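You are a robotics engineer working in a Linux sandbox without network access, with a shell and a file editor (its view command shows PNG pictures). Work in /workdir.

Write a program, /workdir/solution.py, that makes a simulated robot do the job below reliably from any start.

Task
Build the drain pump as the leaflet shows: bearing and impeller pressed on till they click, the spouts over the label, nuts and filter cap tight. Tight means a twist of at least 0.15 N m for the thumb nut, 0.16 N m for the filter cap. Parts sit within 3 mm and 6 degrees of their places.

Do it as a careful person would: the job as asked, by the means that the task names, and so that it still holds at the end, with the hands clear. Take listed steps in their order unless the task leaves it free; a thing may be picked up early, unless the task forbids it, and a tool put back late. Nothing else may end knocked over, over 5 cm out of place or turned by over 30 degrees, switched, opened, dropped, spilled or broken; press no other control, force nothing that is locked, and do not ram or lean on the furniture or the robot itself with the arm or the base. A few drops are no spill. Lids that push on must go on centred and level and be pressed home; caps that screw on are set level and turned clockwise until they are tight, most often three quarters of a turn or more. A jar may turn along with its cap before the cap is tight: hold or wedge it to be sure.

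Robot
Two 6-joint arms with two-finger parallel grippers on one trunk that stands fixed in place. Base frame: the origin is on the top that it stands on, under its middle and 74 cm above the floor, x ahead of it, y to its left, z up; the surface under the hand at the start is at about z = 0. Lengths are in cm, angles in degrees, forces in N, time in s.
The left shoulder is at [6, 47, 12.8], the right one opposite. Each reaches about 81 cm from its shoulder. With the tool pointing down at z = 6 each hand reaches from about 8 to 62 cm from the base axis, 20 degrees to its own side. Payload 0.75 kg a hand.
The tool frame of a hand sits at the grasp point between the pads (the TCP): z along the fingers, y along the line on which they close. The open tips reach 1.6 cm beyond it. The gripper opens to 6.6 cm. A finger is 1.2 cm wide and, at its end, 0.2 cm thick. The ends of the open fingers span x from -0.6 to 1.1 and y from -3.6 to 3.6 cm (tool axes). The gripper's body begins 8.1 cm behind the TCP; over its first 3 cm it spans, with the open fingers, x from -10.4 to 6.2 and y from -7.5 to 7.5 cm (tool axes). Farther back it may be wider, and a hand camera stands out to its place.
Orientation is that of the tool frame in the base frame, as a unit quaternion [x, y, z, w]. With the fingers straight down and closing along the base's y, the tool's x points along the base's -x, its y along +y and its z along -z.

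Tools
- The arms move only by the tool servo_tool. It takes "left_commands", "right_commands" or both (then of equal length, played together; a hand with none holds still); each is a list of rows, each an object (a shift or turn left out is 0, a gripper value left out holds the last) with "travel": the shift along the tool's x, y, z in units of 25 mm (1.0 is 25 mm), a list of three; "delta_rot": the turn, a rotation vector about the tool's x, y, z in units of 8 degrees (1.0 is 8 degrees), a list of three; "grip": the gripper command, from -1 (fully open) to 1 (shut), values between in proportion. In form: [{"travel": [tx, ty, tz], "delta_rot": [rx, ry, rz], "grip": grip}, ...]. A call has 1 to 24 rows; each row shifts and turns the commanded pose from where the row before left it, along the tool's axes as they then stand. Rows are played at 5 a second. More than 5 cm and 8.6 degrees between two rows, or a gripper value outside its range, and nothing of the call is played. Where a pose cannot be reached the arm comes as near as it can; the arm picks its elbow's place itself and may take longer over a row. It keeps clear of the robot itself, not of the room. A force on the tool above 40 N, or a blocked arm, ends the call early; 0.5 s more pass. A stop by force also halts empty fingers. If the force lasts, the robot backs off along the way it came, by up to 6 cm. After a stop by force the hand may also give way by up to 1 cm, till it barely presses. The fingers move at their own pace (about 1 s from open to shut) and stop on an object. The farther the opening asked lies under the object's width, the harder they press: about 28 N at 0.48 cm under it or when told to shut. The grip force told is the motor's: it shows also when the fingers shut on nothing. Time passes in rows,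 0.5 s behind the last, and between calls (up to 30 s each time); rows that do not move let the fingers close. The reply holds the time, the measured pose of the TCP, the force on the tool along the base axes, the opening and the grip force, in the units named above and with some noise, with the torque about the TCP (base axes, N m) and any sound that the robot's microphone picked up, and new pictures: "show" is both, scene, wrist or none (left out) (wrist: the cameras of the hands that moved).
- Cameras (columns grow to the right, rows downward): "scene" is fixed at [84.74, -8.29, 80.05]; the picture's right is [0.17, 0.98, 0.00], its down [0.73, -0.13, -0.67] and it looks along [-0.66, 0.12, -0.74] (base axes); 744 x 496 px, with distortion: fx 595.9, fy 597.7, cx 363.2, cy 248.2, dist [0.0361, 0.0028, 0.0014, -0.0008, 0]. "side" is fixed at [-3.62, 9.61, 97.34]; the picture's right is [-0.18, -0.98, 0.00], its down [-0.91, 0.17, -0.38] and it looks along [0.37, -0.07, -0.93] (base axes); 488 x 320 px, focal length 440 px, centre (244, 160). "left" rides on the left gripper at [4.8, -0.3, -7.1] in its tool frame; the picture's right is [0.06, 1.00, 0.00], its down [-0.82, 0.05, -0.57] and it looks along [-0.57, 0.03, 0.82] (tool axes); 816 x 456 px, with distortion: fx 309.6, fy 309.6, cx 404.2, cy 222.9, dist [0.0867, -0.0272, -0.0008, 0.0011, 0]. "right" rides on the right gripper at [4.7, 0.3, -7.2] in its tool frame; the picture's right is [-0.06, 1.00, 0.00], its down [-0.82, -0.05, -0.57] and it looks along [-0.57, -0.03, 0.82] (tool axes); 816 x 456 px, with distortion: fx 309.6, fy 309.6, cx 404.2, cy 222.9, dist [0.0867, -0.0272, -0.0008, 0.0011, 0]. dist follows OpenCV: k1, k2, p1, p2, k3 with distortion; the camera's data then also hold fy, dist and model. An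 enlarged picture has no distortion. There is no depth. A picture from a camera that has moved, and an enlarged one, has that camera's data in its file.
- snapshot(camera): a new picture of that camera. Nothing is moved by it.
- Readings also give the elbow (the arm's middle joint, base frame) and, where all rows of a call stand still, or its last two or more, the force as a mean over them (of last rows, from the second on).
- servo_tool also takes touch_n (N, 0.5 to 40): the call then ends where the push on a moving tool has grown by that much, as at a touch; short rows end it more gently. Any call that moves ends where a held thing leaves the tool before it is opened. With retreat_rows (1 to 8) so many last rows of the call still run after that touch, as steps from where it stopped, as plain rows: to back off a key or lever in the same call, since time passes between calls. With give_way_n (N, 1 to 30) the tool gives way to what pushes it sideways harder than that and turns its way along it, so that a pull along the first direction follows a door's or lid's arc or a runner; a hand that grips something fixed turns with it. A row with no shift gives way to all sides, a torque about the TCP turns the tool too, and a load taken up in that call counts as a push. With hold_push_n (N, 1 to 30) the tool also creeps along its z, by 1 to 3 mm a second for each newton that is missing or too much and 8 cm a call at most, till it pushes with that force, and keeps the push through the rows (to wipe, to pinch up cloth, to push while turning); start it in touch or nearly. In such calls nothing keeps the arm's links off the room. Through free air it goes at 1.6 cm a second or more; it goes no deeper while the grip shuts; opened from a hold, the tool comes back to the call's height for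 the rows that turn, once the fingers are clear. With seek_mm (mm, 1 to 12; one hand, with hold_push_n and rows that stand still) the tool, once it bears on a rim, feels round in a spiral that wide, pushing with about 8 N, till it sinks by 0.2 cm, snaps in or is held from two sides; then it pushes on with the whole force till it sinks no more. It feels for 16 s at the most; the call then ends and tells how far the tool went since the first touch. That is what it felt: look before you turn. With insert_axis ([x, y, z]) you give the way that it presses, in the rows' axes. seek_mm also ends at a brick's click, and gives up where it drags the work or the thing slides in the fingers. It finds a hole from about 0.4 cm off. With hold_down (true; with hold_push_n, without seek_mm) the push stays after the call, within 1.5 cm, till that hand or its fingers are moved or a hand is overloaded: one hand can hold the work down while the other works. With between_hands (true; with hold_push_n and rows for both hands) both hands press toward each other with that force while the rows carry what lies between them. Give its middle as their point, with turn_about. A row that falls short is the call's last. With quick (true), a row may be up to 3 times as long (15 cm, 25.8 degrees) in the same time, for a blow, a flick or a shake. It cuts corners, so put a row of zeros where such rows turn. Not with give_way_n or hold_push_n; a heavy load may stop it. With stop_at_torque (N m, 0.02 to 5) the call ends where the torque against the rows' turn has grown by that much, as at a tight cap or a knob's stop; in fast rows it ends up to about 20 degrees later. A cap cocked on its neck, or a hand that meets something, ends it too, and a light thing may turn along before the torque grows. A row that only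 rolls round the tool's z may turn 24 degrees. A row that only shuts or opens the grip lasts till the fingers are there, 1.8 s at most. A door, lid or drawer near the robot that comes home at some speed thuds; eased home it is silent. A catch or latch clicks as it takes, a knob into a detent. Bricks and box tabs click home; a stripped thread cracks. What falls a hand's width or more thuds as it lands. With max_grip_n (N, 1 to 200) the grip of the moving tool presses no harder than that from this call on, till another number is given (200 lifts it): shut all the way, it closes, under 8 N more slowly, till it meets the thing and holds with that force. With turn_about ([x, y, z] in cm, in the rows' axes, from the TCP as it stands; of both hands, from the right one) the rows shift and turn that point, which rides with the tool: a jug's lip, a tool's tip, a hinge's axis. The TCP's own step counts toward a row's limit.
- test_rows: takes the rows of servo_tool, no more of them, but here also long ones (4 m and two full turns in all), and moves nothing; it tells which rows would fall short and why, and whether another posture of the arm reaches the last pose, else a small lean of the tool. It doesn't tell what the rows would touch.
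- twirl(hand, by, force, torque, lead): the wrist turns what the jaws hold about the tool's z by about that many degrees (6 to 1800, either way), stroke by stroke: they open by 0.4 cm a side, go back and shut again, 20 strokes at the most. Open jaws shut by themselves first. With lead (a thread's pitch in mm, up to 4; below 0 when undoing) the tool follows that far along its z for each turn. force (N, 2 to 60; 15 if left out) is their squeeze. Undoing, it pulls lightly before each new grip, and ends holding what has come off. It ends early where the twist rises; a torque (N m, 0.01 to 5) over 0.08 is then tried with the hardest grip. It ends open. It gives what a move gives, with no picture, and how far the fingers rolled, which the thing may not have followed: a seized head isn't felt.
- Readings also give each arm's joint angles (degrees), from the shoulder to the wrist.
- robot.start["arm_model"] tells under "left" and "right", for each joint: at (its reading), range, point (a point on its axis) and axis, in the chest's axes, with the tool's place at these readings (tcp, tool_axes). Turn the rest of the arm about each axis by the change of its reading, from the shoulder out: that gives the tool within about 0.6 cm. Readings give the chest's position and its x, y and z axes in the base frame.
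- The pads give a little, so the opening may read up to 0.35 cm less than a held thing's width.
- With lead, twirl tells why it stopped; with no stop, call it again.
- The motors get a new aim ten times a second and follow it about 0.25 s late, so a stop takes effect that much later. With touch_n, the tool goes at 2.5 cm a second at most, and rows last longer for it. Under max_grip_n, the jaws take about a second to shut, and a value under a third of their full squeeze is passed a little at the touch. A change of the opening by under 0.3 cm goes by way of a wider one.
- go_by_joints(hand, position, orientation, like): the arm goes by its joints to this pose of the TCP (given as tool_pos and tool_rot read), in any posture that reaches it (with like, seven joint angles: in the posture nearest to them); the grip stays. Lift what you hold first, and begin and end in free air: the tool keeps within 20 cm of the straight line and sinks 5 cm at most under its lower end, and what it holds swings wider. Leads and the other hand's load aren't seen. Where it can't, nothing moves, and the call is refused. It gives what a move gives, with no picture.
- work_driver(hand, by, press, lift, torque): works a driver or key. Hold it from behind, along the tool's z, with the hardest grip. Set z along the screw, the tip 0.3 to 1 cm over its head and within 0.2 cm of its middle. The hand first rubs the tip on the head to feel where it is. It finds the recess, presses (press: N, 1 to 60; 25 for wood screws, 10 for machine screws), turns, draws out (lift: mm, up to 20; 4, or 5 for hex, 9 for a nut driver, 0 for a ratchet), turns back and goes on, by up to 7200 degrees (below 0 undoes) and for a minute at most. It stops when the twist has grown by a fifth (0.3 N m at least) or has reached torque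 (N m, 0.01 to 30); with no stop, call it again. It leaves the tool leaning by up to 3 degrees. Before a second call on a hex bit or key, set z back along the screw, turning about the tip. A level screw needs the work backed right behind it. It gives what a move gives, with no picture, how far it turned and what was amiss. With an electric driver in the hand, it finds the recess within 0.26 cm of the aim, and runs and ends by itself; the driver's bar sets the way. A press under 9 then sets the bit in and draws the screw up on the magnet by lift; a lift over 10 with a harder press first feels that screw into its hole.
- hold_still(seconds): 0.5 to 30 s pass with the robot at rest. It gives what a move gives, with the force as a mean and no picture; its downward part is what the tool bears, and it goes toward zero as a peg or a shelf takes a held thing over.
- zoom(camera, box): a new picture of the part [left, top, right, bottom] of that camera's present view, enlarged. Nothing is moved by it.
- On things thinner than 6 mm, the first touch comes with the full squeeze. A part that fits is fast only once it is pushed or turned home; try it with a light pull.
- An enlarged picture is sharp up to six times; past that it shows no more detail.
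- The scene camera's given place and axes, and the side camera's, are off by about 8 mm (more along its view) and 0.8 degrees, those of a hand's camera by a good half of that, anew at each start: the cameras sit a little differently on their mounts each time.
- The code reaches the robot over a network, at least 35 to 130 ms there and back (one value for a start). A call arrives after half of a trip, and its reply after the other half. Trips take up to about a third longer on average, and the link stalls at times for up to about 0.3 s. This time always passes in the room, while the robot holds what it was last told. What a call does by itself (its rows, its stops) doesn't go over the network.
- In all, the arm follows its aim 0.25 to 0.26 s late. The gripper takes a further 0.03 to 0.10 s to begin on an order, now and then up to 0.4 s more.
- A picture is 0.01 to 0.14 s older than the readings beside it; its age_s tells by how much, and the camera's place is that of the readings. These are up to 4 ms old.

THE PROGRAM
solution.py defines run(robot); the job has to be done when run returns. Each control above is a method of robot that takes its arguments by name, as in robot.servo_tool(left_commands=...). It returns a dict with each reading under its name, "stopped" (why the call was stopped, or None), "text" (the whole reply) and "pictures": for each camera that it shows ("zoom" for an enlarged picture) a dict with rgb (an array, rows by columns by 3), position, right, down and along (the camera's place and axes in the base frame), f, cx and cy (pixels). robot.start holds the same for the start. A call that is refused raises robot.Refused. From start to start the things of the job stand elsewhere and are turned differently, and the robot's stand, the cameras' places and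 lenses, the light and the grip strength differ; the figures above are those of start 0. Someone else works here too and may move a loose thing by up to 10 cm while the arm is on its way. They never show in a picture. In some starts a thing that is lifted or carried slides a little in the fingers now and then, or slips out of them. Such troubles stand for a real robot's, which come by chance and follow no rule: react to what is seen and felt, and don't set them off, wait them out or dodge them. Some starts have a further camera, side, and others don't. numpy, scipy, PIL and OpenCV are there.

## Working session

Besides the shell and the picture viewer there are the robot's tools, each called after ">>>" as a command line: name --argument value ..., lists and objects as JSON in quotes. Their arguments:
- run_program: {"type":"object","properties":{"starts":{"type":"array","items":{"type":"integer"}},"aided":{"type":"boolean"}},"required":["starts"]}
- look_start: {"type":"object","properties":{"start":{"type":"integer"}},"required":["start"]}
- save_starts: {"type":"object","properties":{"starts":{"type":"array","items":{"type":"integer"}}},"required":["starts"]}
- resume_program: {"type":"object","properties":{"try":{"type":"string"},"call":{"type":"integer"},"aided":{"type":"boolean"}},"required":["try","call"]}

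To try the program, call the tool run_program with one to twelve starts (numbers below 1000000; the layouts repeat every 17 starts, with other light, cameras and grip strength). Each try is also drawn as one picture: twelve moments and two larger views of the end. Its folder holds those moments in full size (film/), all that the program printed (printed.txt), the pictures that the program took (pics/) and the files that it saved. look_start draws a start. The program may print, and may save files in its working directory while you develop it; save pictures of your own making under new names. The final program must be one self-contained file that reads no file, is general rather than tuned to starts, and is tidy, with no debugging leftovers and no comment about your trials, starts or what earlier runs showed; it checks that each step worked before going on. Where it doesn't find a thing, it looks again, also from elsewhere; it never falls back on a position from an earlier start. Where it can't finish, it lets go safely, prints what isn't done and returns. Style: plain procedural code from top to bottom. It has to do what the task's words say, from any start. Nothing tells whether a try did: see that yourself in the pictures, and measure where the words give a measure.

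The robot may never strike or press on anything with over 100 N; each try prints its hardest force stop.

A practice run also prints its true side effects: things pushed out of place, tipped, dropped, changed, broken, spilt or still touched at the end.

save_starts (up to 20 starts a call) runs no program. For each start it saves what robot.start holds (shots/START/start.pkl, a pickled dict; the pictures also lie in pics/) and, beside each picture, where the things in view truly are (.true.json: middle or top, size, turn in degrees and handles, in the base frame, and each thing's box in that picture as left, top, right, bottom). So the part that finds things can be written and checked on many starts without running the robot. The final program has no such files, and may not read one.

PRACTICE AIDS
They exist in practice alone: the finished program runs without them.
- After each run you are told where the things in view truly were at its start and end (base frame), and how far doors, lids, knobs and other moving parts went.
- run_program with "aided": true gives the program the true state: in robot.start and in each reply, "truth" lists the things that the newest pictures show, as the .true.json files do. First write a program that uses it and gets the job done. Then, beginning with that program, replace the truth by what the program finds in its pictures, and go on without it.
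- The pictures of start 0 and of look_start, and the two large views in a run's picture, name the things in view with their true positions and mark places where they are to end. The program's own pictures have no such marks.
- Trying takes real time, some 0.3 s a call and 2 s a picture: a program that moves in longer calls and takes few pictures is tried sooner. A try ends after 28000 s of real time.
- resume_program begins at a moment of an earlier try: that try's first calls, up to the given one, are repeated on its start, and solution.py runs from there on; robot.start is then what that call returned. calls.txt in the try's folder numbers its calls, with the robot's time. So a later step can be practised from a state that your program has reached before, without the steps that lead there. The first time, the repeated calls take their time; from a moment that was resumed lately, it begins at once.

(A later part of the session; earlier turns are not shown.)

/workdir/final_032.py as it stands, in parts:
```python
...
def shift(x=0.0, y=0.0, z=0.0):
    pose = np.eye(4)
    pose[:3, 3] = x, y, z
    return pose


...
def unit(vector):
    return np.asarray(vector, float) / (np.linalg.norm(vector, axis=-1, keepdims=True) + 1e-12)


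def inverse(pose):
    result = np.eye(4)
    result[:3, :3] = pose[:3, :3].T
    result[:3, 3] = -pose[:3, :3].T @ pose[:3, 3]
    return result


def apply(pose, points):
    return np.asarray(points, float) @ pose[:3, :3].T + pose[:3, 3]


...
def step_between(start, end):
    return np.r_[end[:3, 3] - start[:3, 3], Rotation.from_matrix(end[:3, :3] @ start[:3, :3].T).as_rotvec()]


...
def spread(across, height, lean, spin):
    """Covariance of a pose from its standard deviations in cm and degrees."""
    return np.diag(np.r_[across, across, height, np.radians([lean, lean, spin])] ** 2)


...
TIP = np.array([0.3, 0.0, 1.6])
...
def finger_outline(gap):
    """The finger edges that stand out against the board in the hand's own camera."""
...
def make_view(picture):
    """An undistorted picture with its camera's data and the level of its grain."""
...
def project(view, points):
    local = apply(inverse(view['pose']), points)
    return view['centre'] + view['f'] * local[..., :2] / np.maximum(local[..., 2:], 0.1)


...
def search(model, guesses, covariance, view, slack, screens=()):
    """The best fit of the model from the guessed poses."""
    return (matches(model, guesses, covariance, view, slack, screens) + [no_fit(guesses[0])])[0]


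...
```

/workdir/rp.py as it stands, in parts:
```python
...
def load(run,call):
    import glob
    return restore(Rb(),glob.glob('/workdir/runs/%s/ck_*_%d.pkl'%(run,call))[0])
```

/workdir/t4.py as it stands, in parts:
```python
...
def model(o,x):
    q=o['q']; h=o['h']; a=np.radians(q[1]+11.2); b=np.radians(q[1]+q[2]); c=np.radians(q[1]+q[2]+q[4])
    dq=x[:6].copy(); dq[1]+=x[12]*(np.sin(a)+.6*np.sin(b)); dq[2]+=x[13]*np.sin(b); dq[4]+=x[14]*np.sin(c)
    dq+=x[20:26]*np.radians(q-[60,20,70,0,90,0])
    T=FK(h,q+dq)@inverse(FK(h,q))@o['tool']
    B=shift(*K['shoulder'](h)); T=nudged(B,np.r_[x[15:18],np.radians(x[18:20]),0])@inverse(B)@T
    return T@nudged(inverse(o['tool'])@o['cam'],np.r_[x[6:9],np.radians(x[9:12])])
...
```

```bash
cd /workdir && cat src/e_arm.py && cat src/k_main.py && cat src/trace.py && cat mounts.py
```

```text
# ---------------------------------------------------------------- the arms

UPPER_ARM, ELBOW_KINK, FOREARM, HAND_LENGTH = 30.585, 11.227, 30.0, 19.97
JOINT_LOW = np.array([-170, -98, 29, -85, 12, -166])
JOINT_HIGH = np.array([170, 66, 172, 85, 122, 166])
STICKING = np.array([0.3, 0.55, 0.33, 0.12, 0.05, 0.25])
DOWN = np.diag([-1.0, 1.0, -1.0, 1.0])


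def call(job, tool, **arguments):
    """Calls a tool of the robot and keeps its readings and the sounds heard."""
    reply = getattr(job['robot'], tool)(**arguments)
    job['readings'].update({key: value for key, value in reply.items() if key != 'pictures'})
    for line in reply['text'].splitlines():
        if line.startswith('heard'):
            job['heard'] += [word.strip(',;') for word in line.split()]
    return reply


def reading(arm, name):
    return arm['job']['readings'][f"{arm['name']}_{name}"]


def read_pose(arm):
    pose = shift(*reading(arm, 'tool_pos'))
    pose[:3, :3] = Rotation.from_quat(reading(arm, 'tool_rot')).as_matrix()
    return pose


def make_arm(job, name):
    """An arm's state; 'errors' holds its six joint offsets and the six errors of its camera's mount."""
    start = job['robot'].start
    picture = start['pictures'].get(name) or call(job, 'snapshot', camera=name)['pictures'][name]
    links = start['arm_model'][name]
    arm = {'job': job, 'name': name, 'sense': np.sign(links['axis'][0][2]), 'errors': np.zeros(12), 'lag': np.zeros(6),
           'shoulder': np.add(start['chest position'], links['point'][1]), 'held': None, 'hold': None,
           'span': 0.0, 'lens': make_lens(picture)}
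    arm['mount'] = inverse(read_pose(arm)) @ camera_pose(picture)
    return arm


def chain(arm, joints):
    """The tool's pose at these joint angles, and a point on and the direction of each joint's axis."""
    sense = arm['sense']
    links = [('z', sense, 0, 0), ('y', 1, ELBOW_KINK, UPPER_ARM), ('y', 1, -ELBOW_KINK, FOREARM),
             ('z', sense, 0, 0), ('y', 1, 0, 0), ('z', sense, 0, HAND_LENGTH)]
    pose, axes = shift(*arm['shoulder']), []
    for (axis, sign, zero, length), angle in zip(links, joints):
        axes.append((pose[:3, 3], sign * pose[:3, 'xyz'.index(axis)]))
        pose = pose @ turn(axis, sign * angle + zero) @ shift(z=length)
    return pose, axes


def solve_joints(arm, pose):
    """The joint angles for a pose; beyond its reach the arm is left straight."""
    wrist = pose[:3, 3] - HAND_LENGTH * pose[:3, 2] - arm['shoulder']
    bend = np.arccos(np.clip((wrist @ wrist - UPPER_ARM ** 2 - FOREARM ** 2) / (2 * UPPER_ARM * FOREARM), -1, 1))
    lean = (np.arctan2(np.hypot(*wrist[:2]), wrist[2])
            - np.arctan2(FOREARM * np.sin(bend), UPPER_ARM + FOREARM * np.cos(bend)))
    rest = (turn('z', heading(wrist)) @ turn('y', np.degrees(lean + bend)))[:3, :3].T @ pose[:3, :3]
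    return np.array([arm['sense'] * heading(wrist), np.degrees(lean) - ELBOW_KINK, np.degrees(bend) + ELBOW_KINK,
                     arm['sense'] * heading(rest[:, 2]), np.degrees(np.arccos(np.clip(rest[2, 2], -1, 1))),
                     arm['sense'] * heading([-rest[2, 0], rest[2, 1]])])


def joints_of(arm):
    """The true joint angles: the readings with the calibrated offsets."""
    return solve_joints(arm, read_pose(arm)) + arm['errors'][:6]


def tool_pose(arm):
    return chain(arm, joints_of(arm))[0]


def reaches(arm, pose):
    true = solve_joints(arm, pose)
    read = true - arm['errors'][:6]
    return bool(true[2] >= JOINT_LOW[2] and np.all(read >= JOINT_LOW) and np.all(read <= JOINT_HIGH))


def grip_for(gap):
    return float(np.clip(1 - gap / 3.3, -1, 1))


def servo(arm, rows, **options):
    return call(arm['job'], 'servo_tool', **{arm['name'] + '_commands': rows}, **options)


def play(arm, aims, gap=None, rest=0, **options):
    """Plays the steps between successive joint aims as rows; gives the last reply."""
    poses = [chain(arm, aim - arm['errors'][:6])[0] for aim in aims]
    rows = []
    for before, after in zip(poses, poses[1:]):
        step = step_between(np.eye(4), inverse(before) @ after)
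        pieces = int(max(np.linalg.norm(step[:3]) / 4.9, np.degrees(np.linalg.norm(step[3:])) / 8.5)) + 1
        row = {'travel': (step[:3] / pieces / 2.5).tolist(), 'delta_rot': (np.degrees(step[3:]) / pieces / 8).tolist()}
        rows += [dict(row) for _ in range(pieces)]
    rows += [{} for _ in range(rest)]
    if gap is not None:
        rows[0]['grip'] = grip_for(gap)
    for first in range(0, len(rows), 24):
        reply = servo(arm, rows[first:first + 24], **options)
        if reply['stopped']:
            break
    return reply


def drive(arm, path, **options):
    """Moves through the joint angles, aiming past each by what the joint's friction holds back."""
    last, lag = joints_of(arm), arm['lag']
    aims = [last + lag]
    for joints in path:
        lag = np.clip(lag + 12 * (joints - last), -STICKING, STICKING)
        aims.append(joints + lag)
        last = joints
    reply = play(arm, aims, **options)
    arm['lag'] = 0 * lag if reply['stopped'] else lag
    return reply


def path_through(arm, poses, pace, joints):
    """Joint angles along straight lines through the poses, at most pace (cm) apart and slowing toward each."""
    path = []
    for pose in poses:
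        start, goal = chain(arm, joints)[0], solve_joints(arm, pose)
        swing = max(np.abs(goal - joints).max(), np.degrees(np.linalg.norm(step_between(start, pose)[3:])))
        count = int(np.ceil(max(np.linalg.norm(pose[:3, 3] - start[:3, 3]) / pace, swing / 7.5, 1)))
        for share in np.r_[np.arange(1, count), count - 0.3, count] / count:
            between = chain(arm, joints + share * (goal - joints))[0]
            between[:3, 3] = start[:3, 3] + share * (pose[:3, 3] - start[:3, 3])
            straight, rounded = solve_joints(arm, between), joints + share * (goal - joints)
            path.append(straight if reaches(arm, between) and np.abs(straight - rounded).max() < 40 else rounded)
        joints = goal
    return path


def move(arm, *poses, pace=3.0, **options):
    return drive(arm, path_through(arm, poses, pace, joints_of(arm)), **options)


def settle(arm, pose, within=0.3, tries=3):
    """Repeats a move in free air until the soft joints have come near enough."""
    for _ in range(tries):
        miss = step_between(tool_pose(arm), pose)
        if np.linalg.norm(miss[:3]) < within and np.degrees(np.linalg.norm(miss[3:])) < 3 * within:
            return
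        drive(arm, [solve_joints(arm, pose)], rest=1)


def lowered(arm, joints, point, height):
    """The joint angles after the shoulder alone has brought a point of the tool to a height."""
    joints = joints.copy()
    for _ in range(3):
        pose, axes = chain(arm, joints)
        place = apply(pose, point)
        joints[1] += np.degrees((height - place[2]) / np.cross(axes[1][1], place - axes[1][0])[2])
    return joints


def trim(arm, point, target, within):
    """Turns waist and elbow, the finest joints, until lowering the shoulder would land a tool's point on the target."""
    for attempt in range(4):
        joints = joints_of(arm)
        landings = [apply(chain(arm, lowered(arm, joints + change, point, target[2]))[0], point)[:2]
                    for change in (np.zeros(6), np.eye(6)[0], np.eye(6)[2])]
        miss = target[:2] - landings[0]
        if np.linalg.norm(miss) < within * (1 + attempt / 6):
            return
        slopes = np.c_[landings[1] - landings[0], landings[2] - landings[0]]
        change = np.linalg.solve(slopes, miss)
        change[np.abs(change) * np.linalg.norm(slopes, axis=0) < 0.6 * within] = 0
        joints[[0, 2]] += np.clip(0.85 * change, -2, 2)
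        drive(arm, [joints], rest=1)


def slacken(arm):
    """Aims the joints at where they stand, so that the hand doesn't creep on when it is shaken."""
    play(arm, [joints_of(arm) + arm['lag'], joints_of(arm)])
    arm['lag'] = np.zeros(6)


def set_gap(arm, gap):
    """Opens or shuts the fingers; gives the opening that they came to."""
    servo(arm, [{'grip': grip_for(gap)}])
    return reading(arm, 'finger_gap')


# ---------------------------------------------------------------- the job

def start_job(robot):
    job = {'robot': robot, 'readings': dict(robot.start), 'heard': [],
           'scene': make_lens(robot.start['pictures']['scene']), 'scene error': np.zeros(2),
           'marks': [], 'sightings': [], 'leads': {}, 'hint': np.array([13.0, 0.0]),
           'tried': [], 'empty': [], 'site': WORKPLACE, 'restored': 0, 'rack': NOTHING}
    job['parts'] = [{'job': job, 'kind': kind, 'model': MODELS[kind], 'mark': None, 'seat': None, 'checked': False}
                    for kind in KIT]
    job['motor'], job['arms'] = job['parts'][0], [make_arm(job, name) for name in ('left', 'right')]
    adjust(job)
    return job


def survey(job):
    """Finds the parts, and calibrates the arms on their own fingers and on the parts."""
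    for arm in job['arms']:
        move(arm, shift(36, np.copysign(40, arm['shoulder'][1]), 19) @ turn('y', 20) @ DOWN, pace=4.5, rest=1)
        calibrate_fingers(arm)
    scan_scene(job, [STANDING])
    find(job, [])
    match_arms(job)
    places = [board_place(WORKPLACE[0, 3], y) for y in (8, -8)]
    while places and missing(job):
        places = scan_places(job, places)
    for part in resting_parts(job):
        if part['kind'] == 'ring':
            job['rack'] = apply(pose_of(part), 1.4 * part['model']['points'])


def next_post(job, posts):
    """Takes the post that is hardest to reach from the list, since the pump may creep while the nuts are turned."""
    find(job, [job['motor']])
    posts.sort(key=lambda post: max(stretch(arm, pose_of(job['motor']) @ post) for arm in job['arms']))
    return posts.pop()


def withdraw(job):
    """Puts down what the hands still hold and takes them clear."""
    for arm in sorted(job['arms'], key=lambda arm: not arm['held']):
        if still_holds(arm):
            set_down(arm, free_spots(arm['held']))
        elif reading(arm, 'gripper_force') > 5:
            let_go(arm)
        park(arm)


def run(robot):
    job = start_job(robot)
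    steps = ['motor', 'rotor', 'bearing', 'impeller', 'ring', 'housing', 'nut', 'nut', 'nut', 'filter', 'cap']
    motor, posts = job['motor'], list(POSTS)
    steps, posts = job.get('extra', (steps, posts))  # DEV
    try:
        survey(job)
        while steps:
            checkpoint(job, steps[0], steps, posts)  # DEV
            kind = steps[0]
            site = next_post(job, posts) if kind == 'nut' else shift()
            if kind == 'motor':
                place_motor(job)
                match_arms(job)
            elif kind in THREADS:
                fasten(job, kind, site)
            else:
                fit_part(job, kind, site)
            if kind == 'housing':
                motor.update(kind='pump', model=MODELS['pump'])
                job['parts'] = [part for part in job['parts'] if part['seat'] is None]
            steps.pop(0)
        print('The pump is built.')
    except Exception as trouble:
        print(f"Stopped: {trouble}. Not done: {', '.join(steps)}.")
    withdraw(job)
    finish(job, steps)  # DEV
# ---- dev only
import pickle, os, time as _time
np.set_printoptions(precision=2, suppress=True, linewidth=220)
_T = {'n': 0, 'job': None, 'calls': 0, 't0': _time.time()}
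_NAMES = {'pump motor': 'motor', 'magnet rotor': 'rotor', 'brass bearing': 'bearing', 'impeller': 'impeller', 'seal ring': 'ring', 'pump housing': 'housing', 'thumb nut': 'nut', 'fluff filter': 'filter', 'filter cap': 'cap'}
_DEG = np.array([1, 1, 1, 57.3, 57.3, 57.3])
def truth_pose(t):
    n = _NAMES[t['name']]
    return shift(t['centre'][0], t['centre'][1], max(t['foot_top_z'][0], 0.5)) @ turn('z', t['yaw']) @ shift(y={'motor': -1.1, 'housing': 0.1}.get(n, 0))
def log(*a):
    with open('log.txt', 'a') as f: print('[%d %.0fs]' % (_T['calls'], _T['job']['readings'].get('time_s', 0) if _T['job'] else 0), *[('%.2f' % x if isinstance(x, float) else x) for x in a], file=f)
def trace(name, view, items, fit=None, expected=None):
    _T['n'] += 1
    text = '%03d %s' % (_T['n'], name)
    if fit: text += ' s=%.2f p=%.2f n=%d' % (fit['score'], fit['proof'], fit['count'])
    log(' #' + text, *((fit['pose'][:3, 3], 'tilt %.1f' % tilt(fit['pose'])) if fit else ()), *(('d', step_between(expected, fit['pose']) * _DEG) if expected is not None else ()))
    os.makedirs('tr', exist_ok=True)
    pts = []
    for k, (m, p) in enumerate(items):
        pts.append(project(view, apply(p, visible_edges(m, p, view, view['screens'])[0])))
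    ok, jpg = cv2.imencode('.jpg', view['image'].astype('uint8'), [cv2.IMWRITE_JPEG_QUALITY, 96, cv2.IMWRITE_JPEG_SAMPLING_FACTOR, cv2.IMWRITE_JPEG_SAMPLING_FACTOR_444])
    with open('trace.pkl', 'ab') as f:
        pickle.dump({'n': _T['n'], 'text': text, 'name': name, 'jpg': jpg, 'pts': pts, 'poses': [p for m, p in items], 'expected': expected, 'fit': fit and {k: v for k, v in fit.items() if k != 'view'},
                     'gap': _T.get('gap'), 'view': {k: v for k, v in view.items() if k not in ('image', 'fields', 'screens', 'arm', 'colours')}}, f)
_call0, _hand_view0 = call, hand_view
def hand_view(arm, picture):
    _T['gap'] = reading(arm, 'finger_gap')
    return _hand_view0(arm, picture)
def call(job, tool, **a):
    _T['job'] = job; _T['calls'] += 1
    if _time.process_time() > 900 and not _T.get('capped'): _T['capped'] = 1; raise RuntimeError('DEV cpu cap')
    r = _call0(job, tool, **a)
    extra = [l for l in r['text'].split('\n') if not l.startswith(('left_', 'right_', 'time_s', 'chest', 'left joints', 'right joints', 'stops so far')) and 'times; it has' not in l and l != r['stopped']]
    if extra or r['stopped']: log('   !', tool, r['stopped'], extra)
    return r
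def tell(arm, text=''):
    p = tool_pose(arm); h = p @ arm['hold'] if arm['held'] else p @ shift(*TIP) @ DOWN
    log('  ', text, arm['name'], h[:3, 3], 'axis', h[:2, 2] * 57.3, 'gap', reading(arm, 'finger_gap'), 'gf', reading(arm, 'gripper_force'), 'F', reading(arm, 'force'), 'T', reading(arm, 'wrist_torque'), 'q', joints_of(arm).round(1))
def truth(job, *kinds):
    for t in job['readings'].get('truth', []):
        if _NAMES.get(t['name']) in kinds: log('   TRUTH', t['name'], t['centre'], t['yaw'], t['tilt'], t['foot_top_z'])
def checkpoint(job, name, *extra):
    robot = job.pop('robot'); job['readings'].pop('pictures', 0); job['extra'] = extra
    with open('ck_%s_%d.pkl' % (name, _T['calls']), 'wb') as f: pickle.dump((job, _T['calls'], _T['n']), f)
    job['robot'] = robot
    log('CHECKPOINT', name, 'real %.0f cpu %.0f' % (_time.time() - _T['t0'], _time.process_time()))
def watch(job, name, place, *kinds):
    for cam in ('scene',):
        pic = job['scene'] if 'scene' in job else job.setdefault('scene', {k: v for k, v in make_view(job['robot'].start['pictures'][cam]).items() if k != 'image'})
        x, y = project(pic, np.asarray(place)); x = np.clip(x, 63, pic['size'][0] - 63); y = np.clip(y, 43, pic['size'][1] - 43)
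        trace(name, make_view(call(job, 'zoom', camera=cam, box=[int(x - 62), int(y - 42), int(x + 62), int(y + 42)])['pictures']['zoom']), [])
    truth(job, *kinds)
def restore(robot, path):
    job, _T['calls'], _T['n'] = pickle.load(open(path, 'rb'))
    job['robot'] = robot; _T['job'] = job
    return job
def watch_truth(arm, *kinds):
    if 'truth' in arm['job']['readings']:
        call(arm['job'], 'snapshot', camera=arm['name']); p = tool_pose(arm)[:3, 3]
        log('   TRUTH', *[(t['name'][-5:], t['centre'], t['yaw']) for t in arm['job']['readings']['truth'] if _NAMES.get(t['name']) in kinds and np.linalg.norm((t['centre'] - p)[:2]) < (10 if 'motor' in t['name'] else 4)])
def finish(job, steps):
    import resource; log('FINISH', steps, 'MB', resource.getrusage(0).ru_maxrss // 1024, 'real %.0f cpu %.0f' % (_time.time() - _T['t0'], _time.process_time()))
_lose0, _visit0 = lose, visit
def lose(part, place): log('LOSE', part['kind'], place); _lose0(part, place)
def visit(job, points, arm=None):
    arm = _visit0(job, points, arm); log('VISIT', arm['name'], points.mean(axis=0), tool_pose(arm)[:3, 3]); return arm
cv2.setNumThreads(1)
import pickle, glob, sys, numpy as np
import final_032 as S
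np.set_printoptions(precision=2, suppress=True, linewidth=200)
M={}
for f in glob.glob('shots/*/start.pkl'):
    s=pickle.load(open(f,'rb'))
    for a in ('left','right'):
        p=S.shift(*s[a+'_tool_pos']); p[:3,:3]=S.Rotation.from_quat(s[a+'_tool_rot']).as_matrix()
        M[int(f.split('/')[1]),a]=(S.inverse(p)@S.camera_pose(s['pictures'][a]), s['pictures'][a]['f'], s['pictures'][a]['rgb'].shape[1])
for d in glob.glob('runs/0[23]*'):
    n=int(d.split('start')[1]); ck=sorted(glob.glob(d+'/ck_motor*'))
    if ck and (n,'left') not in M:
        try: job=pickle.load(open(ck[0],'rb'))[0]
        except Exception as e: continue
        for a in job['arms']:
            if 'lens' in a: M[n,a['name']]=(a['mount'],a['lens']['f'],a['lens']['size'][0])
P=np.array([m[0][:3,3] for m in M.values()]); print(len(P),'pct',np.percentile(P,[0,2,10,50,90,98,100],axis=0).T)
for k,m in sorted(M.items(),key=lambda kv:-kv[1][0][2,3])[:14]: print(k,m[0][:3,3],m[0][:3,2],round(m[1]),m[2])
print(M[106,'left'][0][:3,3],M[106,'right'][0][:3,3])
pickle.dump(M,open('mounts.pkl','wb'))
```

```bash
cd /workdir && grep -n "finger" src/c_models.py | head; ls runs/031_start92; grep -h "fingers" runs/031_start9*/printed.txt runs/031_start9*/log.txt 2>/dev/null | head -12
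```

```text
75:def finger_corners(gap, side, length):
76:    """A finger's near and far, inner and outer corners at a length behind its tip, in the tool frame."""
82:def finger_outline(gap):
83:    """The finger edges that stand out against the board in the hand's own camera."""
86:        tip, back = np.array(finger_corners(gap, side, 0)), np.array(finger_corners(gap, side, 3))
91:def finger_screen(gap):
92:    """What the fingers hide from the hand's own camera."""
95:        finger = finger_corners(gap - 0.08, side, -0.06) + finger_corners(gap, side, 7.5)
98:        solids += [block(finger, shift(x=0.03), drawn=False), block(knuckle, drawn=False)]
[3 4s]  #001 fingers s=0.90 p=0.66 n=135 [36.28 40.06 18.83] tilt 159.3
[5 6s]  #002 fingers s=0.93 p=0.73 n=129 [35.92 40.18 18.54] tilt 159.5
[8 9s]  #003 fingers s=0.93 p=0.72 n=142 [ 35.74 -40.12  19.47] tilt 159.9
[10 11s]  #004 fingers s=0.91 p=0.68 n=128 [ 35.99 -39.91  18.71] tilt 159.8
[3 4s]  #001 fingers s=0.95 p=0.74 n=144 [35.66 40.39 19.51] tilt 159.4
[5 5s]  #002 fingers s=0.95 p=0.71 n=128 [36.07 39.88 18.71] tilt 159.4
[8 9s]  #003 fingers s=0.94 p=0.76 n=147 [ 36.08 -39.92  18.59] tilt 159.4
[10 10s]  #004 fingers s=0.96 p=0.73 n=130 [ 36.09 -40.04  18.98] tilt 159.7
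[3 3s]  #001 fingers s=0.90 p=0.72 n=145 [36.07 39.86 18.81] tilt 160.0
[5 4s]  #002 fingers s=0.86 p=0.67 n=130 [36.1  39.86 18.79] tilt 159.7
[8 8s]  #003 fingers s=0.90 p=0.72 n=145 [ 36.16 -40.2   18.9 ] tilt 159.2
[10 10s]  #004 fingers s=0.94 p=0.74 n=132 [ 36.14 -39.94  19.08] tilt 159.5ls: cannot access 'runs/031_start92': No such file or directory
```

```bash
cd /workdir && sed -n 70,101p src/c_models.py; ls runs | tail -45 | tr '\n' ' '; echo; grep -h "fingers s=" runs/0[23]*/log.txt | sed 's/.*s=\([0-9.]*\) p=\([0-9.]*\).*/\1/' | sort -n | uniq -c; grep "fingers s=0.[0-7]" runs/0[23]*/log.txt | head -20
```

```text
           'ring': ((0.15, 2.2), (-0.8, 0.2)), 'filter': ((-1.8, -0.25), (0.2, 1.2)),
           'collar': ((-0.25, 0.45), (-1.05, -0.16))}
TIP = np.array([0.3, 0.0, 1.6])


def finger_corners(gap, side, length):
    """A finger's near and far, inner and outer corners at a length behind its tip, in the tool frame."""
    return [(x, side * (gap / 2 + y), TIP[2] - length)
            for x in (TIP[0] + 0.515 + 0.19 * length, TIP[0] - 0.515 - 0.355 * length)
            for y in (0.097 * length, 0.08 + 0.47 * length)]


def finger_outline(gap):
    """The finger edges that stand out against the board in the hand's own camera."""
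    edges = []
    for side in (-1, 1):
        tip, back = np.array(finger_corners(gap, side, 0)), np.array(finger_corners(gap, side, 3))
        edges += [(tip[0], tip[2]), (tip[1], back[1]), (tip[2], back[2])]
    return make_model([{'edges': edges}], 0.1)


def finger_screen(gap):
    """What the fingers hide from the hand's own camera."""
    solids = []
    for side in (-1, 1):
        finger = finger_corners(gap - 0.08, side, -0.06) + finger_corners(gap, side, 7.5)
        knuckle = [(x, side * (gap / 2 + y), z)
                   for x, z in ((1.5, -2.0), (2.6, -3.6), (2.6, -7.5), (-2, -7.5)) for y in (0.5, 5)]
        solids += [block(finger, shift(x=0.03), drawn=False), block(knuckle, drawn=False)]
    return make_model(solids, 1)


027_start73 027_start76 027_start77 027_start78 028_start67 029_start69 029_start71 029_start74 029_start75 029_start79 029_start80 029_start81 029_start82 029_start83 029_start84 030_start85 030_start87 030_start89 030_start90 030_start92 030_start93 030_start94 030_start95 030_start96 030_start98 031_start100 031_start101 031_start1234 031_start50021 031_start777777 031_start86 031_start88 031_start91 031_start97 031_start99 032_start102 032_start103 032_start104 032_start105 032_start106 032_start107 032_start108 032_start109 032_start110 032_start111 
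      1 [10 10s]  #004 fingers s=0.76 n=132 [ 36.   -40.06  18.77] tilt 159.3
      1 [10 10s]  #004 fingers s=0.78 n=129 [ 35.98 -39.8   18.79] tilt 159.6
      1 [10 10s]  #004 fingers s=0.83 n=130 [ 36.05 -39.94  18.9 ] tilt 159.3
      1 [10 10s]  #004 fingers s=0.85 n=127 [ 36.03 -40.02  19.13] tilt 159.8
      1 [10 10s]  #004 fingers s=0.88 n=133 [ 35.96 -40.02  18.76] tilt 159.2
      1 [10 10s]  #004 fingers s=0.89 n=133 [ 35.97 -40.05  18.72] tilt 159.2
      1 [10 10s]  #004 fingers s=0.90 n=131 [ 35.83 -40.07  18.74] tilt 159.2
      1 [10 10s]  #004 fingers s=0.90 n=131 [ 36.06 -39.95  18.62] tilt 159.3
      1 [10 10s]  #004 fingers s=0.91 n=131 [ 36.03 -39.94  18.72] tilt 159.9
      1 [10 10s]  #004 fingers s=0.91 n=131 [ 36.12 -39.97  18.68] tilt 159.6
      1 [10 10s]  #004 fingers s=0.92 n=130 [ 36.09 -39.99  18.72] tilt 159.8
      1 [10 10s]  #004 fingers s=0.92 n=131 [ 35.95 -40.12  18.79] tilt 159.9
      1 [10 10s]  #004 fingers s=0.92 n=133 [ 35.91 -40.    18.53] tilt 159.3
      1 [10 10s]  #004 fingers s=0.93 n=130 [ 36.09 -39.97  18.62] tilt 159.7
      1 [10 10s]  #004 fingers s=0.94 n=128 [ 35.97 -40.09  18.77] tilt 159.7
      1 [10 10s]  #004 fingers s=0.94 n=131 [ 35.8  -39.84  18.69] tilt 159.7
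      1 [10 10s]  #004 fingers s=0.95 n=131 [ 35.86 -39.85  18.77] tilt 159.8
      1 [10 10s]  #004 fingers s=0.95 n=134 [ 35.88 -40.19  18.64] tilt 159.4
      1 [10 10s]  #004 fingers s=0.95 n=134 [ 35.91 -40.23  18.65] tilt 159.3
      1 [10 10s]  #004 fingers s=0.97 n=129 [ 35.95 -40.04  18.59] tilt 159.2
      1 [10 10s]  #004 fingers s=0.97 n=130 [ 35.93 -39.93  18.92] tilt 159.6
      1 [10 10s]  #004 fingers s=0.97 n=131 [ 35.9  -40.09  18.61] tilt 159.5
      1 [10 10s]  #004 fingers s=0.97 n=132 [ 36.05 -40.05  18.94] tilt 159.3
      1 [10 10s]  #004 fingers s=0.97 n=133 [ 36.1  -39.87  18.62] tilt 159.9
      1 [10 11s]  #004 fingers s=0.85 n=130 [ 36.24 -39.97  18.74] tilt 160.0
      1 [10 11s]  #004 fingers s=0.85 n=133 [ 35.98 -40.15  18.52] tilt 159.5
      1 [10 11s]  #004 fingers s=0.86 n=130 [ 36.27 -39.95  18.73] tilt 160.0
      1 [10 11s]  #004 fingers s=0.86 n=131 [ 36.08 -40.01  18.69] tilt 159.8
      1 [10 11s]  #004 fingers s=0.90 n=132 [ 35.89 -40.04  18.52] tilt 159.3
      1 [10 11s]  #004 fingers s=0.94 n=129 [ 35.9  -40.22  18.98] tilt 160.1
      1 [10 11s]  #004 fingers s=0.95 n=133 [ 35.88 -40.11  18.74] tilt 159.4
      1 [10 11s]  #004 fingers s=0.95 n=133 [ 35.93 -40.15  18.73] tilt 159.5
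      1 [10 11s]  #004 fingers s=0.96 n=138 [ 36.06 -39.79  18.69] tilt 159.4
      1 [10 11s]  #004 fingers s=0.97 n=134 [ 36.07 -40.04  18.75] tilt 159.5
      1 [10 11s]  #004 fingers s=0.97 n=134 [ 36.1  -40.05  18.72] tilt 159.5
      1 [10 11s]  #004 fingers s=0.97 n=138 [ 35.91 -39.93  18.67] tilt 159.5
      1 [13 12s]  #013 fingers s=0.96 n=144 [35.7  40.   19.57] tilt 159.9
      1 [13 13s]  #012 fingers s=0.90 n=144 [35.92 39.83 18.62] tilt 159.8
      1 [13 13s]  #013 fingers s=0.96 n=152 [35.43 40.48 18.66] tilt 159.6
      1 [13 15s]  #013 fingers s=0.93 n=146 [35.97 40.38 18.98] tilt 160.1
      1 [13 17s]  #012 fingers s=0.94 n=152 [35.39 40.36 18.78] tilt 159.1
      1 [13 18s]  #013 fingers s=0.94 n=151 [35.75 39.92 18.05] tilt 159.6
      1 [13 19s]  #012 fingers s=0.87 n=137 [36.48 40.53 18.41] tilt 159.4
      1 [13 19s]  #013 fingers s=0.90 n=152 [36.05 39.52 17.72] tilt 158.9
      1 [13 20s]  #013 fingers s=0.92 n=149 [36.15 39.7  17.97] tilt 159.7
      1 [13 20s]  #013 fingers s=0.94 n=145 [35.92 39.96 19.26] tilt 159.4
      1 [13 21s]  #013 fingers s=0.96 n=152 [35.35 39.68 19.49] tilt 159.9
      1 [13 22s]  #012 fingers s=0.95 n=149 [35.65 40.33 19.  ] tilt 159.5
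      1 [15 14s]  #014 fingers s=0.92 n=129 [35.93 39.97 18.86] tilt 159.8
      1 [15 14s]  #014 fingers s=0.96 n=131 [35.87 40.17 18.65] tilt 159.5
      1 [15 15s]  #013 fingers s=0.89 n=132 [35.85 40.09 18.64] tilt 159.8
      1 [15 17s]  #014 fingers s=0.89 n=130 [36.01 39.93 19.02] tilt 159.9
      1 [15 18s]  #013 fingers s=0.91 n=131 [35.96 39.91 18.61] tilt 158.9
      1 [15 19s]  #014 fingers s=0.87 n=133 [35.79 40.14 18.64] tilt 159.6
      1 [15 20s]  #013 fingers s=0.93 n=131 [35.95 39.82 18.76] tilt 159.4
      1 [15 21s]  #014 fingers s=0.90 n=134 [36.1  39.91 18.53] tilt 159.3
      1 [15 22s]  #014 fingers s=0.88 n=129 [36.08 39.91 18.98] tilt 159.8
      1 [15 22s]  #014 fingers s=0.93 n=133 [36.07 39.84 18.65] tilt 159.8
      1 [15 23s]  #014 fingers s=0.92 n=130 [36.05 39.86 18.78] tilt 159.7
      1 [15 24s]  #013 fingers s=0.92 n=129 [36.02 39.97 18.75] tilt 159.6
      1 [18 18s]  #014 fingers s=0.97 n=151 [ 35.39 -39.66  19.36] tilt 159.6
      1 [18 18s]  #015 fingers s=0.88 n=144 [ 36.   -39.93  19.3 ] tilt 159.4
      1 [18 18s]  #015 fingers s=0.95 n=146 [ 35.93 -40.03  18.68] tilt 159.6
      1 [18 21s]  #015 fingers s=0.93 n=144 [ 35.84 -39.78  18.8 ] tilt 158.9
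      1 [18 22s]  #014 fingers s=0.90 n=150 [ 35.85 -40.38  18.47] tilt 159.3
      1 [18 23s]  #015 fingers s=0.88 n=151 [ 35.83 -40.21  18.41] tilt 159.4
      1 [18 23s]  #015 fingers s=0.89 n=128 [ 36.62 -39.71  19.52] tilt 159.6
      1 [18 24s]  #014 fingers s=0.95 n=152 [ 36.18 -39.91  17.77] tilt 159.6
      1 [18 25s]  #015 fingers s=0.95 n=145 [ 36.16 -40.12  18.28] tilt 159.8
      1 [18 26s]  #015 fingers s=0.93 n=149 [ 35.84 -39.7   18.28] tilt 159.0
      1 [18 27s]  #015 fingers s=0.82 n=152 [ 35.56 -40.33  18.41] tilt 159.9
      1 [18 28s]  #014 fingers s=0.95 n=144 [ 36.01 -40.1   19.08] tilt 159.7
      1 [20 19s]  #016 fingers s=0.80 n=130 [ 36.11 -39.94  18.89] tilt 159.5
      1 [20 19s]  #016 fingers s=0.96 n=131 [ 35.96 -40.12  18.66] tilt 159.6
      1 [20 20s]  #015 fingers s=0.98 n=130 [ 35.88 -39.88  18.88] tilt 159.7
      1 [20 22s]  #016 fingers s=0.97 n=129 [ 35.92 -40.06  18.58] tilt 159.1
      1 [20 24s]  #015 fingers s=0.95 n=133 [ 35.98 -40.09  18.73] tilt 159.3
      1 [20 24s]  #016 fingers s=0.88 n=131 [ 36.03 -40.    18.6 ] tilt 159.3
      1 [20 25s]  #015 fingers s=0.97 n=134 [ 36.12 -40.07  18.76] tilt 159.7
      1 [20 25s]  #016 fingers s=0.85 n=127 [ 35.97 -39.94  19.11] tilt 159.9
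      1 [20 26s]  #016 fingers s=0.97 n=133 [ 36.06 -39.9   18.55] tilt 159.6
      1 [20 27s]  #016 fingers s=0.90 n=133 [ 35.9  -40.01  18.55] tilt 159.4
      1 [20 29s]  #016 fingers s=0.86 n=133 [ 36.02 -40.23  18.56] tilt 159.6
      1 [20 30s]  #015 fingers s=0.85 n=130 [ 36.15 -39.97  18.76] tilt 159.7
      1 [3 3s]  #001 fingers s=0.89 n=150 [35.74 40.27 18.43] tilt 159.3
      2 [3 3s]  #001 fingers s=0.91 n=140 [36.24 40.37 18.81] tilt 160.2
      1 [3 3s]  #001 fingers s=0.93 n=146 [35.94 40.33 18.99] tilt 160.2
      1 [3 3s]  #001 fingers s=0.93 n=152 [35.69 39.6  18.28] tilt 159.2
      1 [3 3s]  #001 fingers s=0.94 n=144 [36.11 39.72 18.35] tilt 159.5
      1 [3 3s]  #001 fingers s=0.95 n=144 [35.65 39.97 19.54] tilt 159.7
      1 [3 3s]  #001 fingers s=0.95 n=152 [35.51 40.11 18.76] tilt 159.7
      1 [3 3s]  #001 fingers s=0.96 n=152 [35.35 39.7  19.48] tilt 159.8
      1 [3 3s]  #001 fingers s=0.97 n=152 [35.33 39.77 19.14] tilt 159.8
      1 [3 4s]  #001 fingers s=0.87 n=127 [36.51 40.6  19.29] tilt 159.4
      1 [3 4s]  #001 fingers s=0.87 n=137 [36.45 40.54 18.46] tilt 159.3
      1 [3 4s]  #001 fingers s=0.88 n=137 [36.5  40.54 18.46] tilt 159.4
      1 [3 4s]  #001 fingers s=0.90 n=139 [36.08 39.61 20.34] tilt 160.8
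      1 [3 4s]  #001 fingers s=0.90 n=152 [36.06 39.6  17.72] tilt 159.0
      1 [3 4s]  #001 fingers s=0.91 n=144 [35.89 39.86 18.63] tilt 159.7
      1 [3 4s]  #001 fingers s=0.92 n=149 [36.07 39.69 17.97] tilt 159.3
      1 [3 4s]  #001 fingers s=0.92 n=151 [35.39 39.86 19.6 ] tilt 159.9
      1 [3 4s]  #001 fingers s=0.93 n=151 [35.91 39.98 18.05] tilt 159.5
      1 [3 4s]  #001 fingers s=0.94 n=141 [35.87 39.73 19.35] tilt 159.7
      1 [3 4s]  #001 fingers s=0.94 n=151 [35.68 40.07 18.62] tilt 159.3
      2 [3 4s]  #001 fingers s=0.94 n=151 [35.7  39.84 18.23] tilt 159.7
      1 [3 4s]  #001 fingers s=0.94 n=152 [35.01 40.3  19.18] tilt 159.3
      1 [3 4s]  #001 fingers s=0.94 n=152 [35.03 40.32 19.16] tilt 159.4
      1 [3 4s]  #001 fingers s=0.94 n=152 [35.41 39.89 18.88] tilt 159.2
      2 [3 4s]  #001 fingers s=0.94 n=152 [35.41 40.37 18.76] tilt 159.0
      1 [3 4s]  #001 fingers s=0.95 n=145 [35.89 39.96 19.26] tilt 159.4
      1 [3 4s]  #001 fingers s=0.95 n=150 [35.78 40.1  18.63] tilt 159.7
      1 [3 4s]  #001 fingers s=0.95 n=152 [35.42 40.44 18.64] tilt 159.6
      2 [3 4s]  #001 fingers s=0.95 n=152 [36.07 40.05 17.53] tilt 159.1
      1 [3 4s]  #001 fingers s=0.96 n=149 [35.6  40.36 19.04] tilt 159.5
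      1 [3 4s]  #001 fingers s=0.96 n=149 [35.61 40.39 19.05] tilt 159.4
      1 [3 4s]  #001 fingers s=0.96 n=152 [35.75 39.99 18.29] tilt 160.5
      1 [5 4s]  #002 fingers s=0.89 n=130 [35.99 39.89 19.04] tilt 160.0
      1 [5 4s]  #002 fingers s=0.89 n=133 [36.12 39.94 18.84] tilt 159.7
      1 [5 4s]  #002 fingers s=0.93 n=132 [35.92 39.78 18.93] tilt 159.7
      1 [5 5s]  #002 fingers s=0.86 n=124 [36.32 39.99 19.22] tilt 160.4
      2 [5 5s]  #002 fingers s=0.86 n=133 [35.8  40.07 18.67] tilt 159.7
      1 [5 5s]  #002 fingers s=0.87 n=127 [36.06 40.06 18.83] tilt 159.7
      1 [5 5s]  #002 fingers s=0.88 n=129 [36.04 39.83 18.97] tilt 159.7
      1 [5 5s]  #002 fingers s=0.89 n=132 [35.81 40.09 18.65] tilt 159.7
      1 [5 5s]  #002 fingers s=0.89 n=132 [35.95 39.93 18.53] tilt 159.5
      1 [5 5s]  #002 fingers s=0.91 n=127 [35.86 40.1  18.86] tilt 159.5
      1 [5 5s]  #002 fingers s=0.91 n=130 [36.04 39.89 18.77] tilt 159.6
      2 [5 5s]  #002 fingers s=0.91 n=131 [36.02 39.89 18.69] tilt 159.3
      1 [5 5s]  #002 fingers s=0.91 n=132 [36.04 39.85 18.74] tilt 159.6
      1 [5 5s]  #002 fingers s=0.92 n=126 [35.89 40.04 18.81] tilt 159.5
      1 [5 5s]  #002 fingers s=0.92 n=129 [35.92 39.93 18.86] tilt 159.6
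      1 [5 5s]  #002 fingers s=0.93 n=129 [35.97 39.94 18.79] tilt 159.6
      1 [5 5s]  #002 fingers s=0.93 n=133 [35.84 40.2  18.78] tilt 159.4
      1 [5 5s]  #002 fingers s=0.93 n=133 [35.96 39.95 18.8 ] tilt 159.5
      1 [5 5s]  #002 fingers s=0.94 n=128 [35.92 40.1  18.53] tilt 159.4
      2 [5 5s]  #002 fingers s=0.94 n=131 [36.05 40.07 18.82] tilt 159.9
      1 [5 5s]  #002 fingers s=0.94 n=132 [35.98 39.96 18.73] tilt 159.4
      1 [5 5s]  #002 fingers s=0.94 n=133 [35.98 39.83 18.64] tilt 159.4
      1 [5 5s]  #002 fingers s=0.96 n=128 [35.87 40.16 18.78] tilt 159.5
      1 [5 5s]  #002 fingers s=0.96 n=128 [35.88 40.17 18.8 ] tilt 159.5
      1 [5 5s]  #002 fingers s=0.96 n=131 [35.86 40.14 18.69] tilt 159.6
      1 [5 5s]  #002 fingers s=0.96 n=132 [35.94 39.96 18.72] tilt 159.6
      1 [5 6s]  #002 fingers s=0.90 n=132 [36.   40.11 18.73] tilt 160.3
      1 [5 6s]  #002 fingers s=0.90 n=134 [36.12 40.03 18.52] tilt 159.4
      1 [5 6s]  #002 fingers s=0.93 n=129 [35.96 39.97 18.79] tilt 159.5
      1 [5 6s]  #002 fingers s=0.93 n=131 [35.99 39.88 18.83] tilt 159.5
      1 [5 6s]  #002 fingers s=0.93 n=131 [36.01 39.91 18.85] tilt 159.5
      2 [5 6s]  #002 fingers s=0.95 n=134 [36.07 39.98 18.66] tilt 159.4
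      1 [8 10s]  #003 fingers s=0.85 n=145 [ 36.05 -39.61  18.79] tilt 159.8
      1 [8 10s]  #003 fingers s=0.95 n=144 [ 36.09 -40.12  19.05] tilt 160.1
      1 [8 10s]  #003 fingers s=0.95 n=152 [ 36.13 -39.82  17.8 ] tilt 159.4
      1 [8 10s]  #003 fingers s=0.95 n=152 [ 36.16 -39.9   17.74] tilt 159.4
      1 [8 8s]  #003 fingers s=0.90 n=128 [ 36.66 -39.79  19.57] tilt 159.5
      1 [8 8s]  #003 fingers s=0.92 n=152 [ 35.42 -39.79  18.62] tilt 159.5
      1 [8 8s]  #003 fingers s=0.93 n=143 [ 35.71 -40.3   19.44] tilt 160.3
      1 [8 8s]  #003 fingers s=0.94 n=148 [ 35.71 -40.03  18.86] tilt 160.3
      1 [8 8s]  #003 fingers s=0.95 n=146 [ 35.87 -40.02  18.64] tilt 159.5
      1 [8 9s]  #003 fingers s=0.80 n=149 [ 35.69 -40.01  18.43] tilt 159.7
      1 [8 9s]  #003 fingers s=0.80 n=152 [ 35.68 -39.99  18.35] tilt 158.7
      1 [8 9s]  #003 fingers s=0.80 n=152 [ 35.69 -39.98  18.37] tilt 158.7
      1 [8 9s]  #003 fingers s=0.84 n=152 [ 35.51 -40.32  18.36] tilt 159.8
      1 [8 9s]  #003 fingers s=0.86 n=150 [ 35.8  -40.43  18.47] tilt 159.5
      1 [8 9s]  #003 fingers s=0.87 n=139 [ 36.38 -39.36  18.58] tilt 159.5
      1 [8 9s]  #003 fingers s=0.87 n=144 [ 35.96 -39.93  19.29] tilt 159.3
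      1 [8 9s]  #003 fingers s=0.87 n=150 [ 35.74 -40.4   18.46] tilt 159.4
      1 [8 9s]  #003 fingers s=0.88 n=139 [ 36.06 -40.52  19.29] tilt 160.2
      1 [8 9s]  #003 fingers s=0.88 n=151 [ 35.84 -40.18  18.44] tilt 159.3
      1 [8 9s]  #003 fingers s=0.88 n=151 [ 35.92 -40.19  18.5 ] tilt 159.7
      1 [8 9s]  #003 fingers s=0.91 n=147 [ 36.2  -39.9   17.81] tilt 159.1
      1 [8 9s]  #003 fingers s=0.92 n=138 [ 36.24 -39.99  18.97] tilt 159.8
      1 [8 9s]  #003 fingers s=0.92 n=147 [ 36.2  -39.83  17.84] tilt 159.3
      1 [8 9s]  #003 fingers s=0.92 n=152 [ 35.86 -40.06  17.96] tilt 159.4
      1 [8 9s]  #003 fingers s=0.93 n=145 [ 35.86 -39.82  18.8 ] tilt 158.9
      1 [8 9s]  #003 fingers s=0.93 n=149 [ 35.84 -39.66  18.27] tilt 159.0
      1 [8 9s]  #003 fingers s=0.94 n=141 [ 36.29 -40.21  18.83] tilt 159.3
      1 [8 9s]  #003 fingers s=0.94 n=144 [ 35.87 -39.78  18.82] tilt 159.0
      1 [8 9s]  #003 fingers s=0.95 n=141 [ 36.09 -40.01  19.07] tilt 159.8
      1 [8 9s]  #003 fingers s=0.95 n=144 [ 36.05 -40.09  19.08] tilt 159.9
      1 [8 9s]  #003 fingers s=0.95 n=145 [ 36.19 -40.1   18.37] tilt 160.1
      1 [8 9s]  #003 fingers s=0.95 n=152 [ 35.74 -39.47  17.65] tilt 159.7
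      1 [8 9s]  #003 fingers s=0.95 n=152 [ 35.93 -39.62  17.68] tilt 159.1
      1 [8 9s]  #003 fingers s=0.96 n=151 [ 35.56 -40.02  18.49] tilt 159.7
      1 [8 9s]  #003 fingers s=0.96 n=151 [ 35.61 -40.03  18.57] tilt 159.7
      1 [8 9s]  #003 fingers s=0.97 n=151 [ 35.43 -39.7   19.42] tilt 159.6
      1 0.66
      1 0.73
      1 0.77
      1 0.80
      3 0.82
      2 0.83
      2 0.84
      5 0.86
      6 0.87
      9 0.88
     12 0.89
     21 0.90
     30 0.91
     35 0.92
     27 0.93
     29 0.94
     35 0.95
     25 0.96
     14 0.97
      5 0.98
runs/022_start1/log.txt:[10 10s]  #004 fingers s=0.76 n=132 [ 36.   -40.06  18.77] tilt 159.3
runs/023_start47/log.txt:[10 10s]  #004 fingers s=0.78 n=129 [ 35.98 -39.8   18.79] tilt 159.6
runs/027_start70/log.txt:[8 9s]  #003 fingers s=0.66 p=0.47 n=152 [ 34.83 -39.7   19.72] tilt 159.7
runs/027_start72/log.txt:[8 9s]  #003 fingers s=0.77 p=0.65 n=151 [ 36.19 -39.61  17.56] tilt 159.5
runs/029_start69/log.txt:[10 11s]  #004 fingers s=0.73 p=0.57 n=128 [ 35.82 -40.12  18.5 ] tilt 159.5
```

```bash
cd /workdir && cat > t17.py <<'E'
import pickle, glob, json, numpy as np, cv2, time
from final_032 import *
np.set_printoptions(precision=2, suppress=True, linewidth=200)
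M=pickle.load(open('mounts.pkl','rb'))
fs=sorted(glob.glob('runs/032_start106/pics/*_zoom.json'))[:4]
ims=[]
for f,a,gap in zip(fs,('left','left','right','right'),(2.4,5.5,2.4,5.5)):
    p=json.load(open(f)); p['rgb']=cv2.imread(f[:-4]+'png')[:,:,::-1]
    v=make_view(p); tool=v['pose']@inverse(M[106,a][0]); model=finger_outline(gap)
    t=time.time()
    ray=unit(apply(tool,TIP)-v['pose'][:3,3])
    fits=[search(model,[shift(*(z*ray))@tool],spread(.6,.6,.6,.6),v,1.6) for z in np.arange(-2.4,2.5,0.4)]
    for z,fit in zip(np.arange(-2.4,2.5,0.4),fits):
        print(a,gap,round(z,1),round(fit['score'],2),fit['count'],step_between(np.eye(4),inverse(tool)@fit['pose'])*[1,1,1,57,57,57])
    print(time.time()-t); t=time.time()
    fit=search(model,[shift(*(z*ray))@tool for z in sorted(np.arange(-2.4,2.5,0.4),key=abs)],spread(.6,.6,.6,.6),v,1.6)
    print('ALL',a,gap,round(fit['score'],2),fit['count'],step_between(np.eye(4),inverse(tool)@fit['pose'])*[1,1,1,57,57,57],time.time()-t)
    im=np.clip(p['rgb'][:,:,::-1]*1.8,0,255).astype('uint8').copy()
    for pose,c in((tool,(0,0,255)),(fit['pose'],(0,255,0))):
        for x,y in project(v,apply(pose,model['points'])): cv2.circle(im,(int(x),int(y)),1,c,-1)
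    ims.append(cv2.resize(im,(720,402)))
cv2.imwrite('pics/m.png',np.vstack([np.hstack(ims[:2]),np.hstack(ims[2:])]))
E
python t17.py
```

```text
left 2.4 -2.4 0.72 137 [ 0.66 -0.15 -1.18 -1.    0.37 -2.47]
left 2.4 -2.0 0.6 133 [ 0.79  0.19 -1.43  0.21  1.11  2.53]
left 2.4 -1.6 0.6 133 [ 0.79  0.19 -1.43  0.22  1.11  2.54]
left 2.4 -1.2 0.92 150 [0.18 0.06 0.1  0.17 0.25 0.56]
left 2.4 -0.8 0.93 150 [0.18 0.06 0.1  0.17 0.25 0.56]
left 2.4 -0.4 0.93 150 [0.18 0.06 0.11 0.17 0.25 0.56]
left 2.4 -0.0 0.93 150 [0.18 0.06 0.11 0.17 0.25 0.56]
left 2.4 0.4 0.92 150 [0.18 0.06 0.11 0.17 0.26 0.56]
left 2.4 0.8 0.92 150 [0.18 0.06 0.11 0.17 0.26 0.56]
left 2.4 1.2 0.92 150 [0.18 0.06 0.11 0.17 0.26 0.56]
left 2.4 1.6 0.71 152 [-0.    0.01  0.59 -0.25  0.22 -0.48]
left 2.4 2.0 0.68 152 [-0.07 -0.01  0.78 -0.33  0.2  -0.84]
left 2.4 2.4 0.65 152 [-0.16 -0.04  1.02 -0.45  0.14 -1.31]
0.45757460594177246
ALL left 2.4 0.93 150 [0.18 0.06 0.11 0.17 0.25 0.56] 0.060874223709106445
left 5.5 -2.4 0.52 76 [ 1.11 -0.63 -2.12 -0.14 -0.08  0.43]
left 5.5 -2.0 0.64 88 [ 0.73  0.05 -1.62  0.12  0.17  0.44]
left 5.5 -1.6 0.64 88 [ 0.73  0.05 -1.62  0.12  0.17  0.44]
left 5.5 -1.2 0.68 107 [ 0.46  0.36 -0.79  0.52  0.48  2.39]
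left 5.5 -0.8 0.71 111 [ 0.4  -0.26 -0.64 -0.66  0.31 -1.77]
left 5.5 -0.4 0.71 111 [ 0.4  -0.26 -0.64 -0.66  0.3  -1.77]
left 5.5 -0.0 0.91 134 [0.05 0.07 0.42 0.05 0.15 0.27]
left 5.5 0.4 0.91 134 [0.05 0.07 0.42 0.05 0.15 0.27]
left 5.5 0.8 0.91 134 [0.05 0.07 0.42 0.05 0.15 0.27]
left 5.5 1.2 0.57 149 [-0.31  0.38  1.46 -0.02 -0.34  1.77]
left 5.5 1.6 0.53 151 [-0.32 -0.19  1.5  -0.53  0.03 -1.42]
left 5.5 2.0 0.55 151 [-0.58  0.48  1.94 -0.15  0.02  0.22]
left 5.5 2.4 0.51 152 [-0.74  0.57  2.28 -0.17  0.18 -0.23]
0.42220473289489746
ALL left 5.5 0.91 134 [0.05 0.07 0.42 0.05 0.15 0.27] 0.05928945541381836
right 2.4 -2.4 0.64 124 [ 0.26 -0.02 -1.51  0.26  0.52  0.36]
right 2.4 -2.0 0.64 116 [ 0.32  0.02 -1.68  0.46  0.53  1.04]
right 2.4 -1.6 0.68 130 [ 0.03 -0.14 -0.94 -0.44  0.4  -1.78]
right 2.4 -1.2 0.58 136 [-0.33 -0.24 -0.19  0.34  0.23 -0.29]
right 2.4 -0.8 0.62 138 [-0.31 -0.29 -0.13 -0.04 -0.55 -2.94]
right 2.4 -0.4 0.62 138 [-0.31 -0.29 -0.13 -0.03 -0.55 -2.94]
right 2.4 -0.0 0.62 138 [-0.31 -0.29 -0.13 -0.08 -0.54 -3.01]
right 2.4 0.4 0.62 138 [-0.31 -0.29 -0.13 -0.06 -0.54 -2.96]
right 2.4 0.8 0.87 152 [-0.99 -0.17  1.63  0.01  0.38 -0.7 ]
right 2.4 1.2 0.87 152 [-0.99 -0.17  1.63  0.01  0.38 -0.7 ]
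right 2.4 1.6 0.87 152 [-0.99 -0.17  1.63  0.01  0.38 -0.7 ]
right 2.4 2.0 0.87 152 [-0.99 -0.17  1.63  0.01  0.38 -0.7 ]
right 2.4 2.4 0.87 152 [-0.99 -0.17  1.63  0.01  0.38 -0.7 ]
0.45035672187805176
ALL right 2.4 0.87 152 [-0.99 -0.17  1.63  0.01  0.38 -0.7 ] 0.06189274787902832
right 5.5 -2.4 0.48 68 [ 0.9  -0.82 -2.89 -0.14  0.05 -0.02]
right 5.5 -2.0 0.42 87 [ 0.58 -0.66 -2.21  0.    0.19 -0.13]
right 5.5 -1.6 0.53 104 [ 0.06  0.32 -1.44  0.92  0.66  2.82]
right 5.5 -1.2 0.55 109 [-0.03  0.23 -1.2   0.7   0.57  2.12]
right 5.5 -0.8 0.58 121 [-0.17  0.08 -0.77  0.49  0.37  1.  ]
right 5.5 -0.4 0.58 123 [-0.21  0.04 -0.66  0.35  0.37  0.69]
right 5.5 -0.0 0.7 138 [-0.4  -0.17 -0.11 -0.07  0.31 -0.78]
right 5.5 0.4 0.74 150 [-0.68 -0.47  0.69 -0.76  0.3  -2.84]
right 5.5 0.8 0.74 150 [-0.68 -0.47  0.69 -0.76  0.3  -2.84]
right 5.5 1.2 0.74 150 [-0.68 -0.47  0.69 -0.75  0.3  -2.84]
right 5.5 1.6 0.89 152 [-1.13 -0.19  1.94  0.04  0.33 -0.52]
right 5.5 2.0 0.89 152 [-1.13 -0.19  1.94  0.04  0.33 -0.51]
right 5.5 2.4 0.89 152 [-1.13 -0.19  1.94  0.04  0.33 -0.51]
0.4293327331542969
ALL right 5.5 0.89 152 [-1.13 -0.19  1.94  0.04  0.33 -0.51] 0.06177496910095215
```

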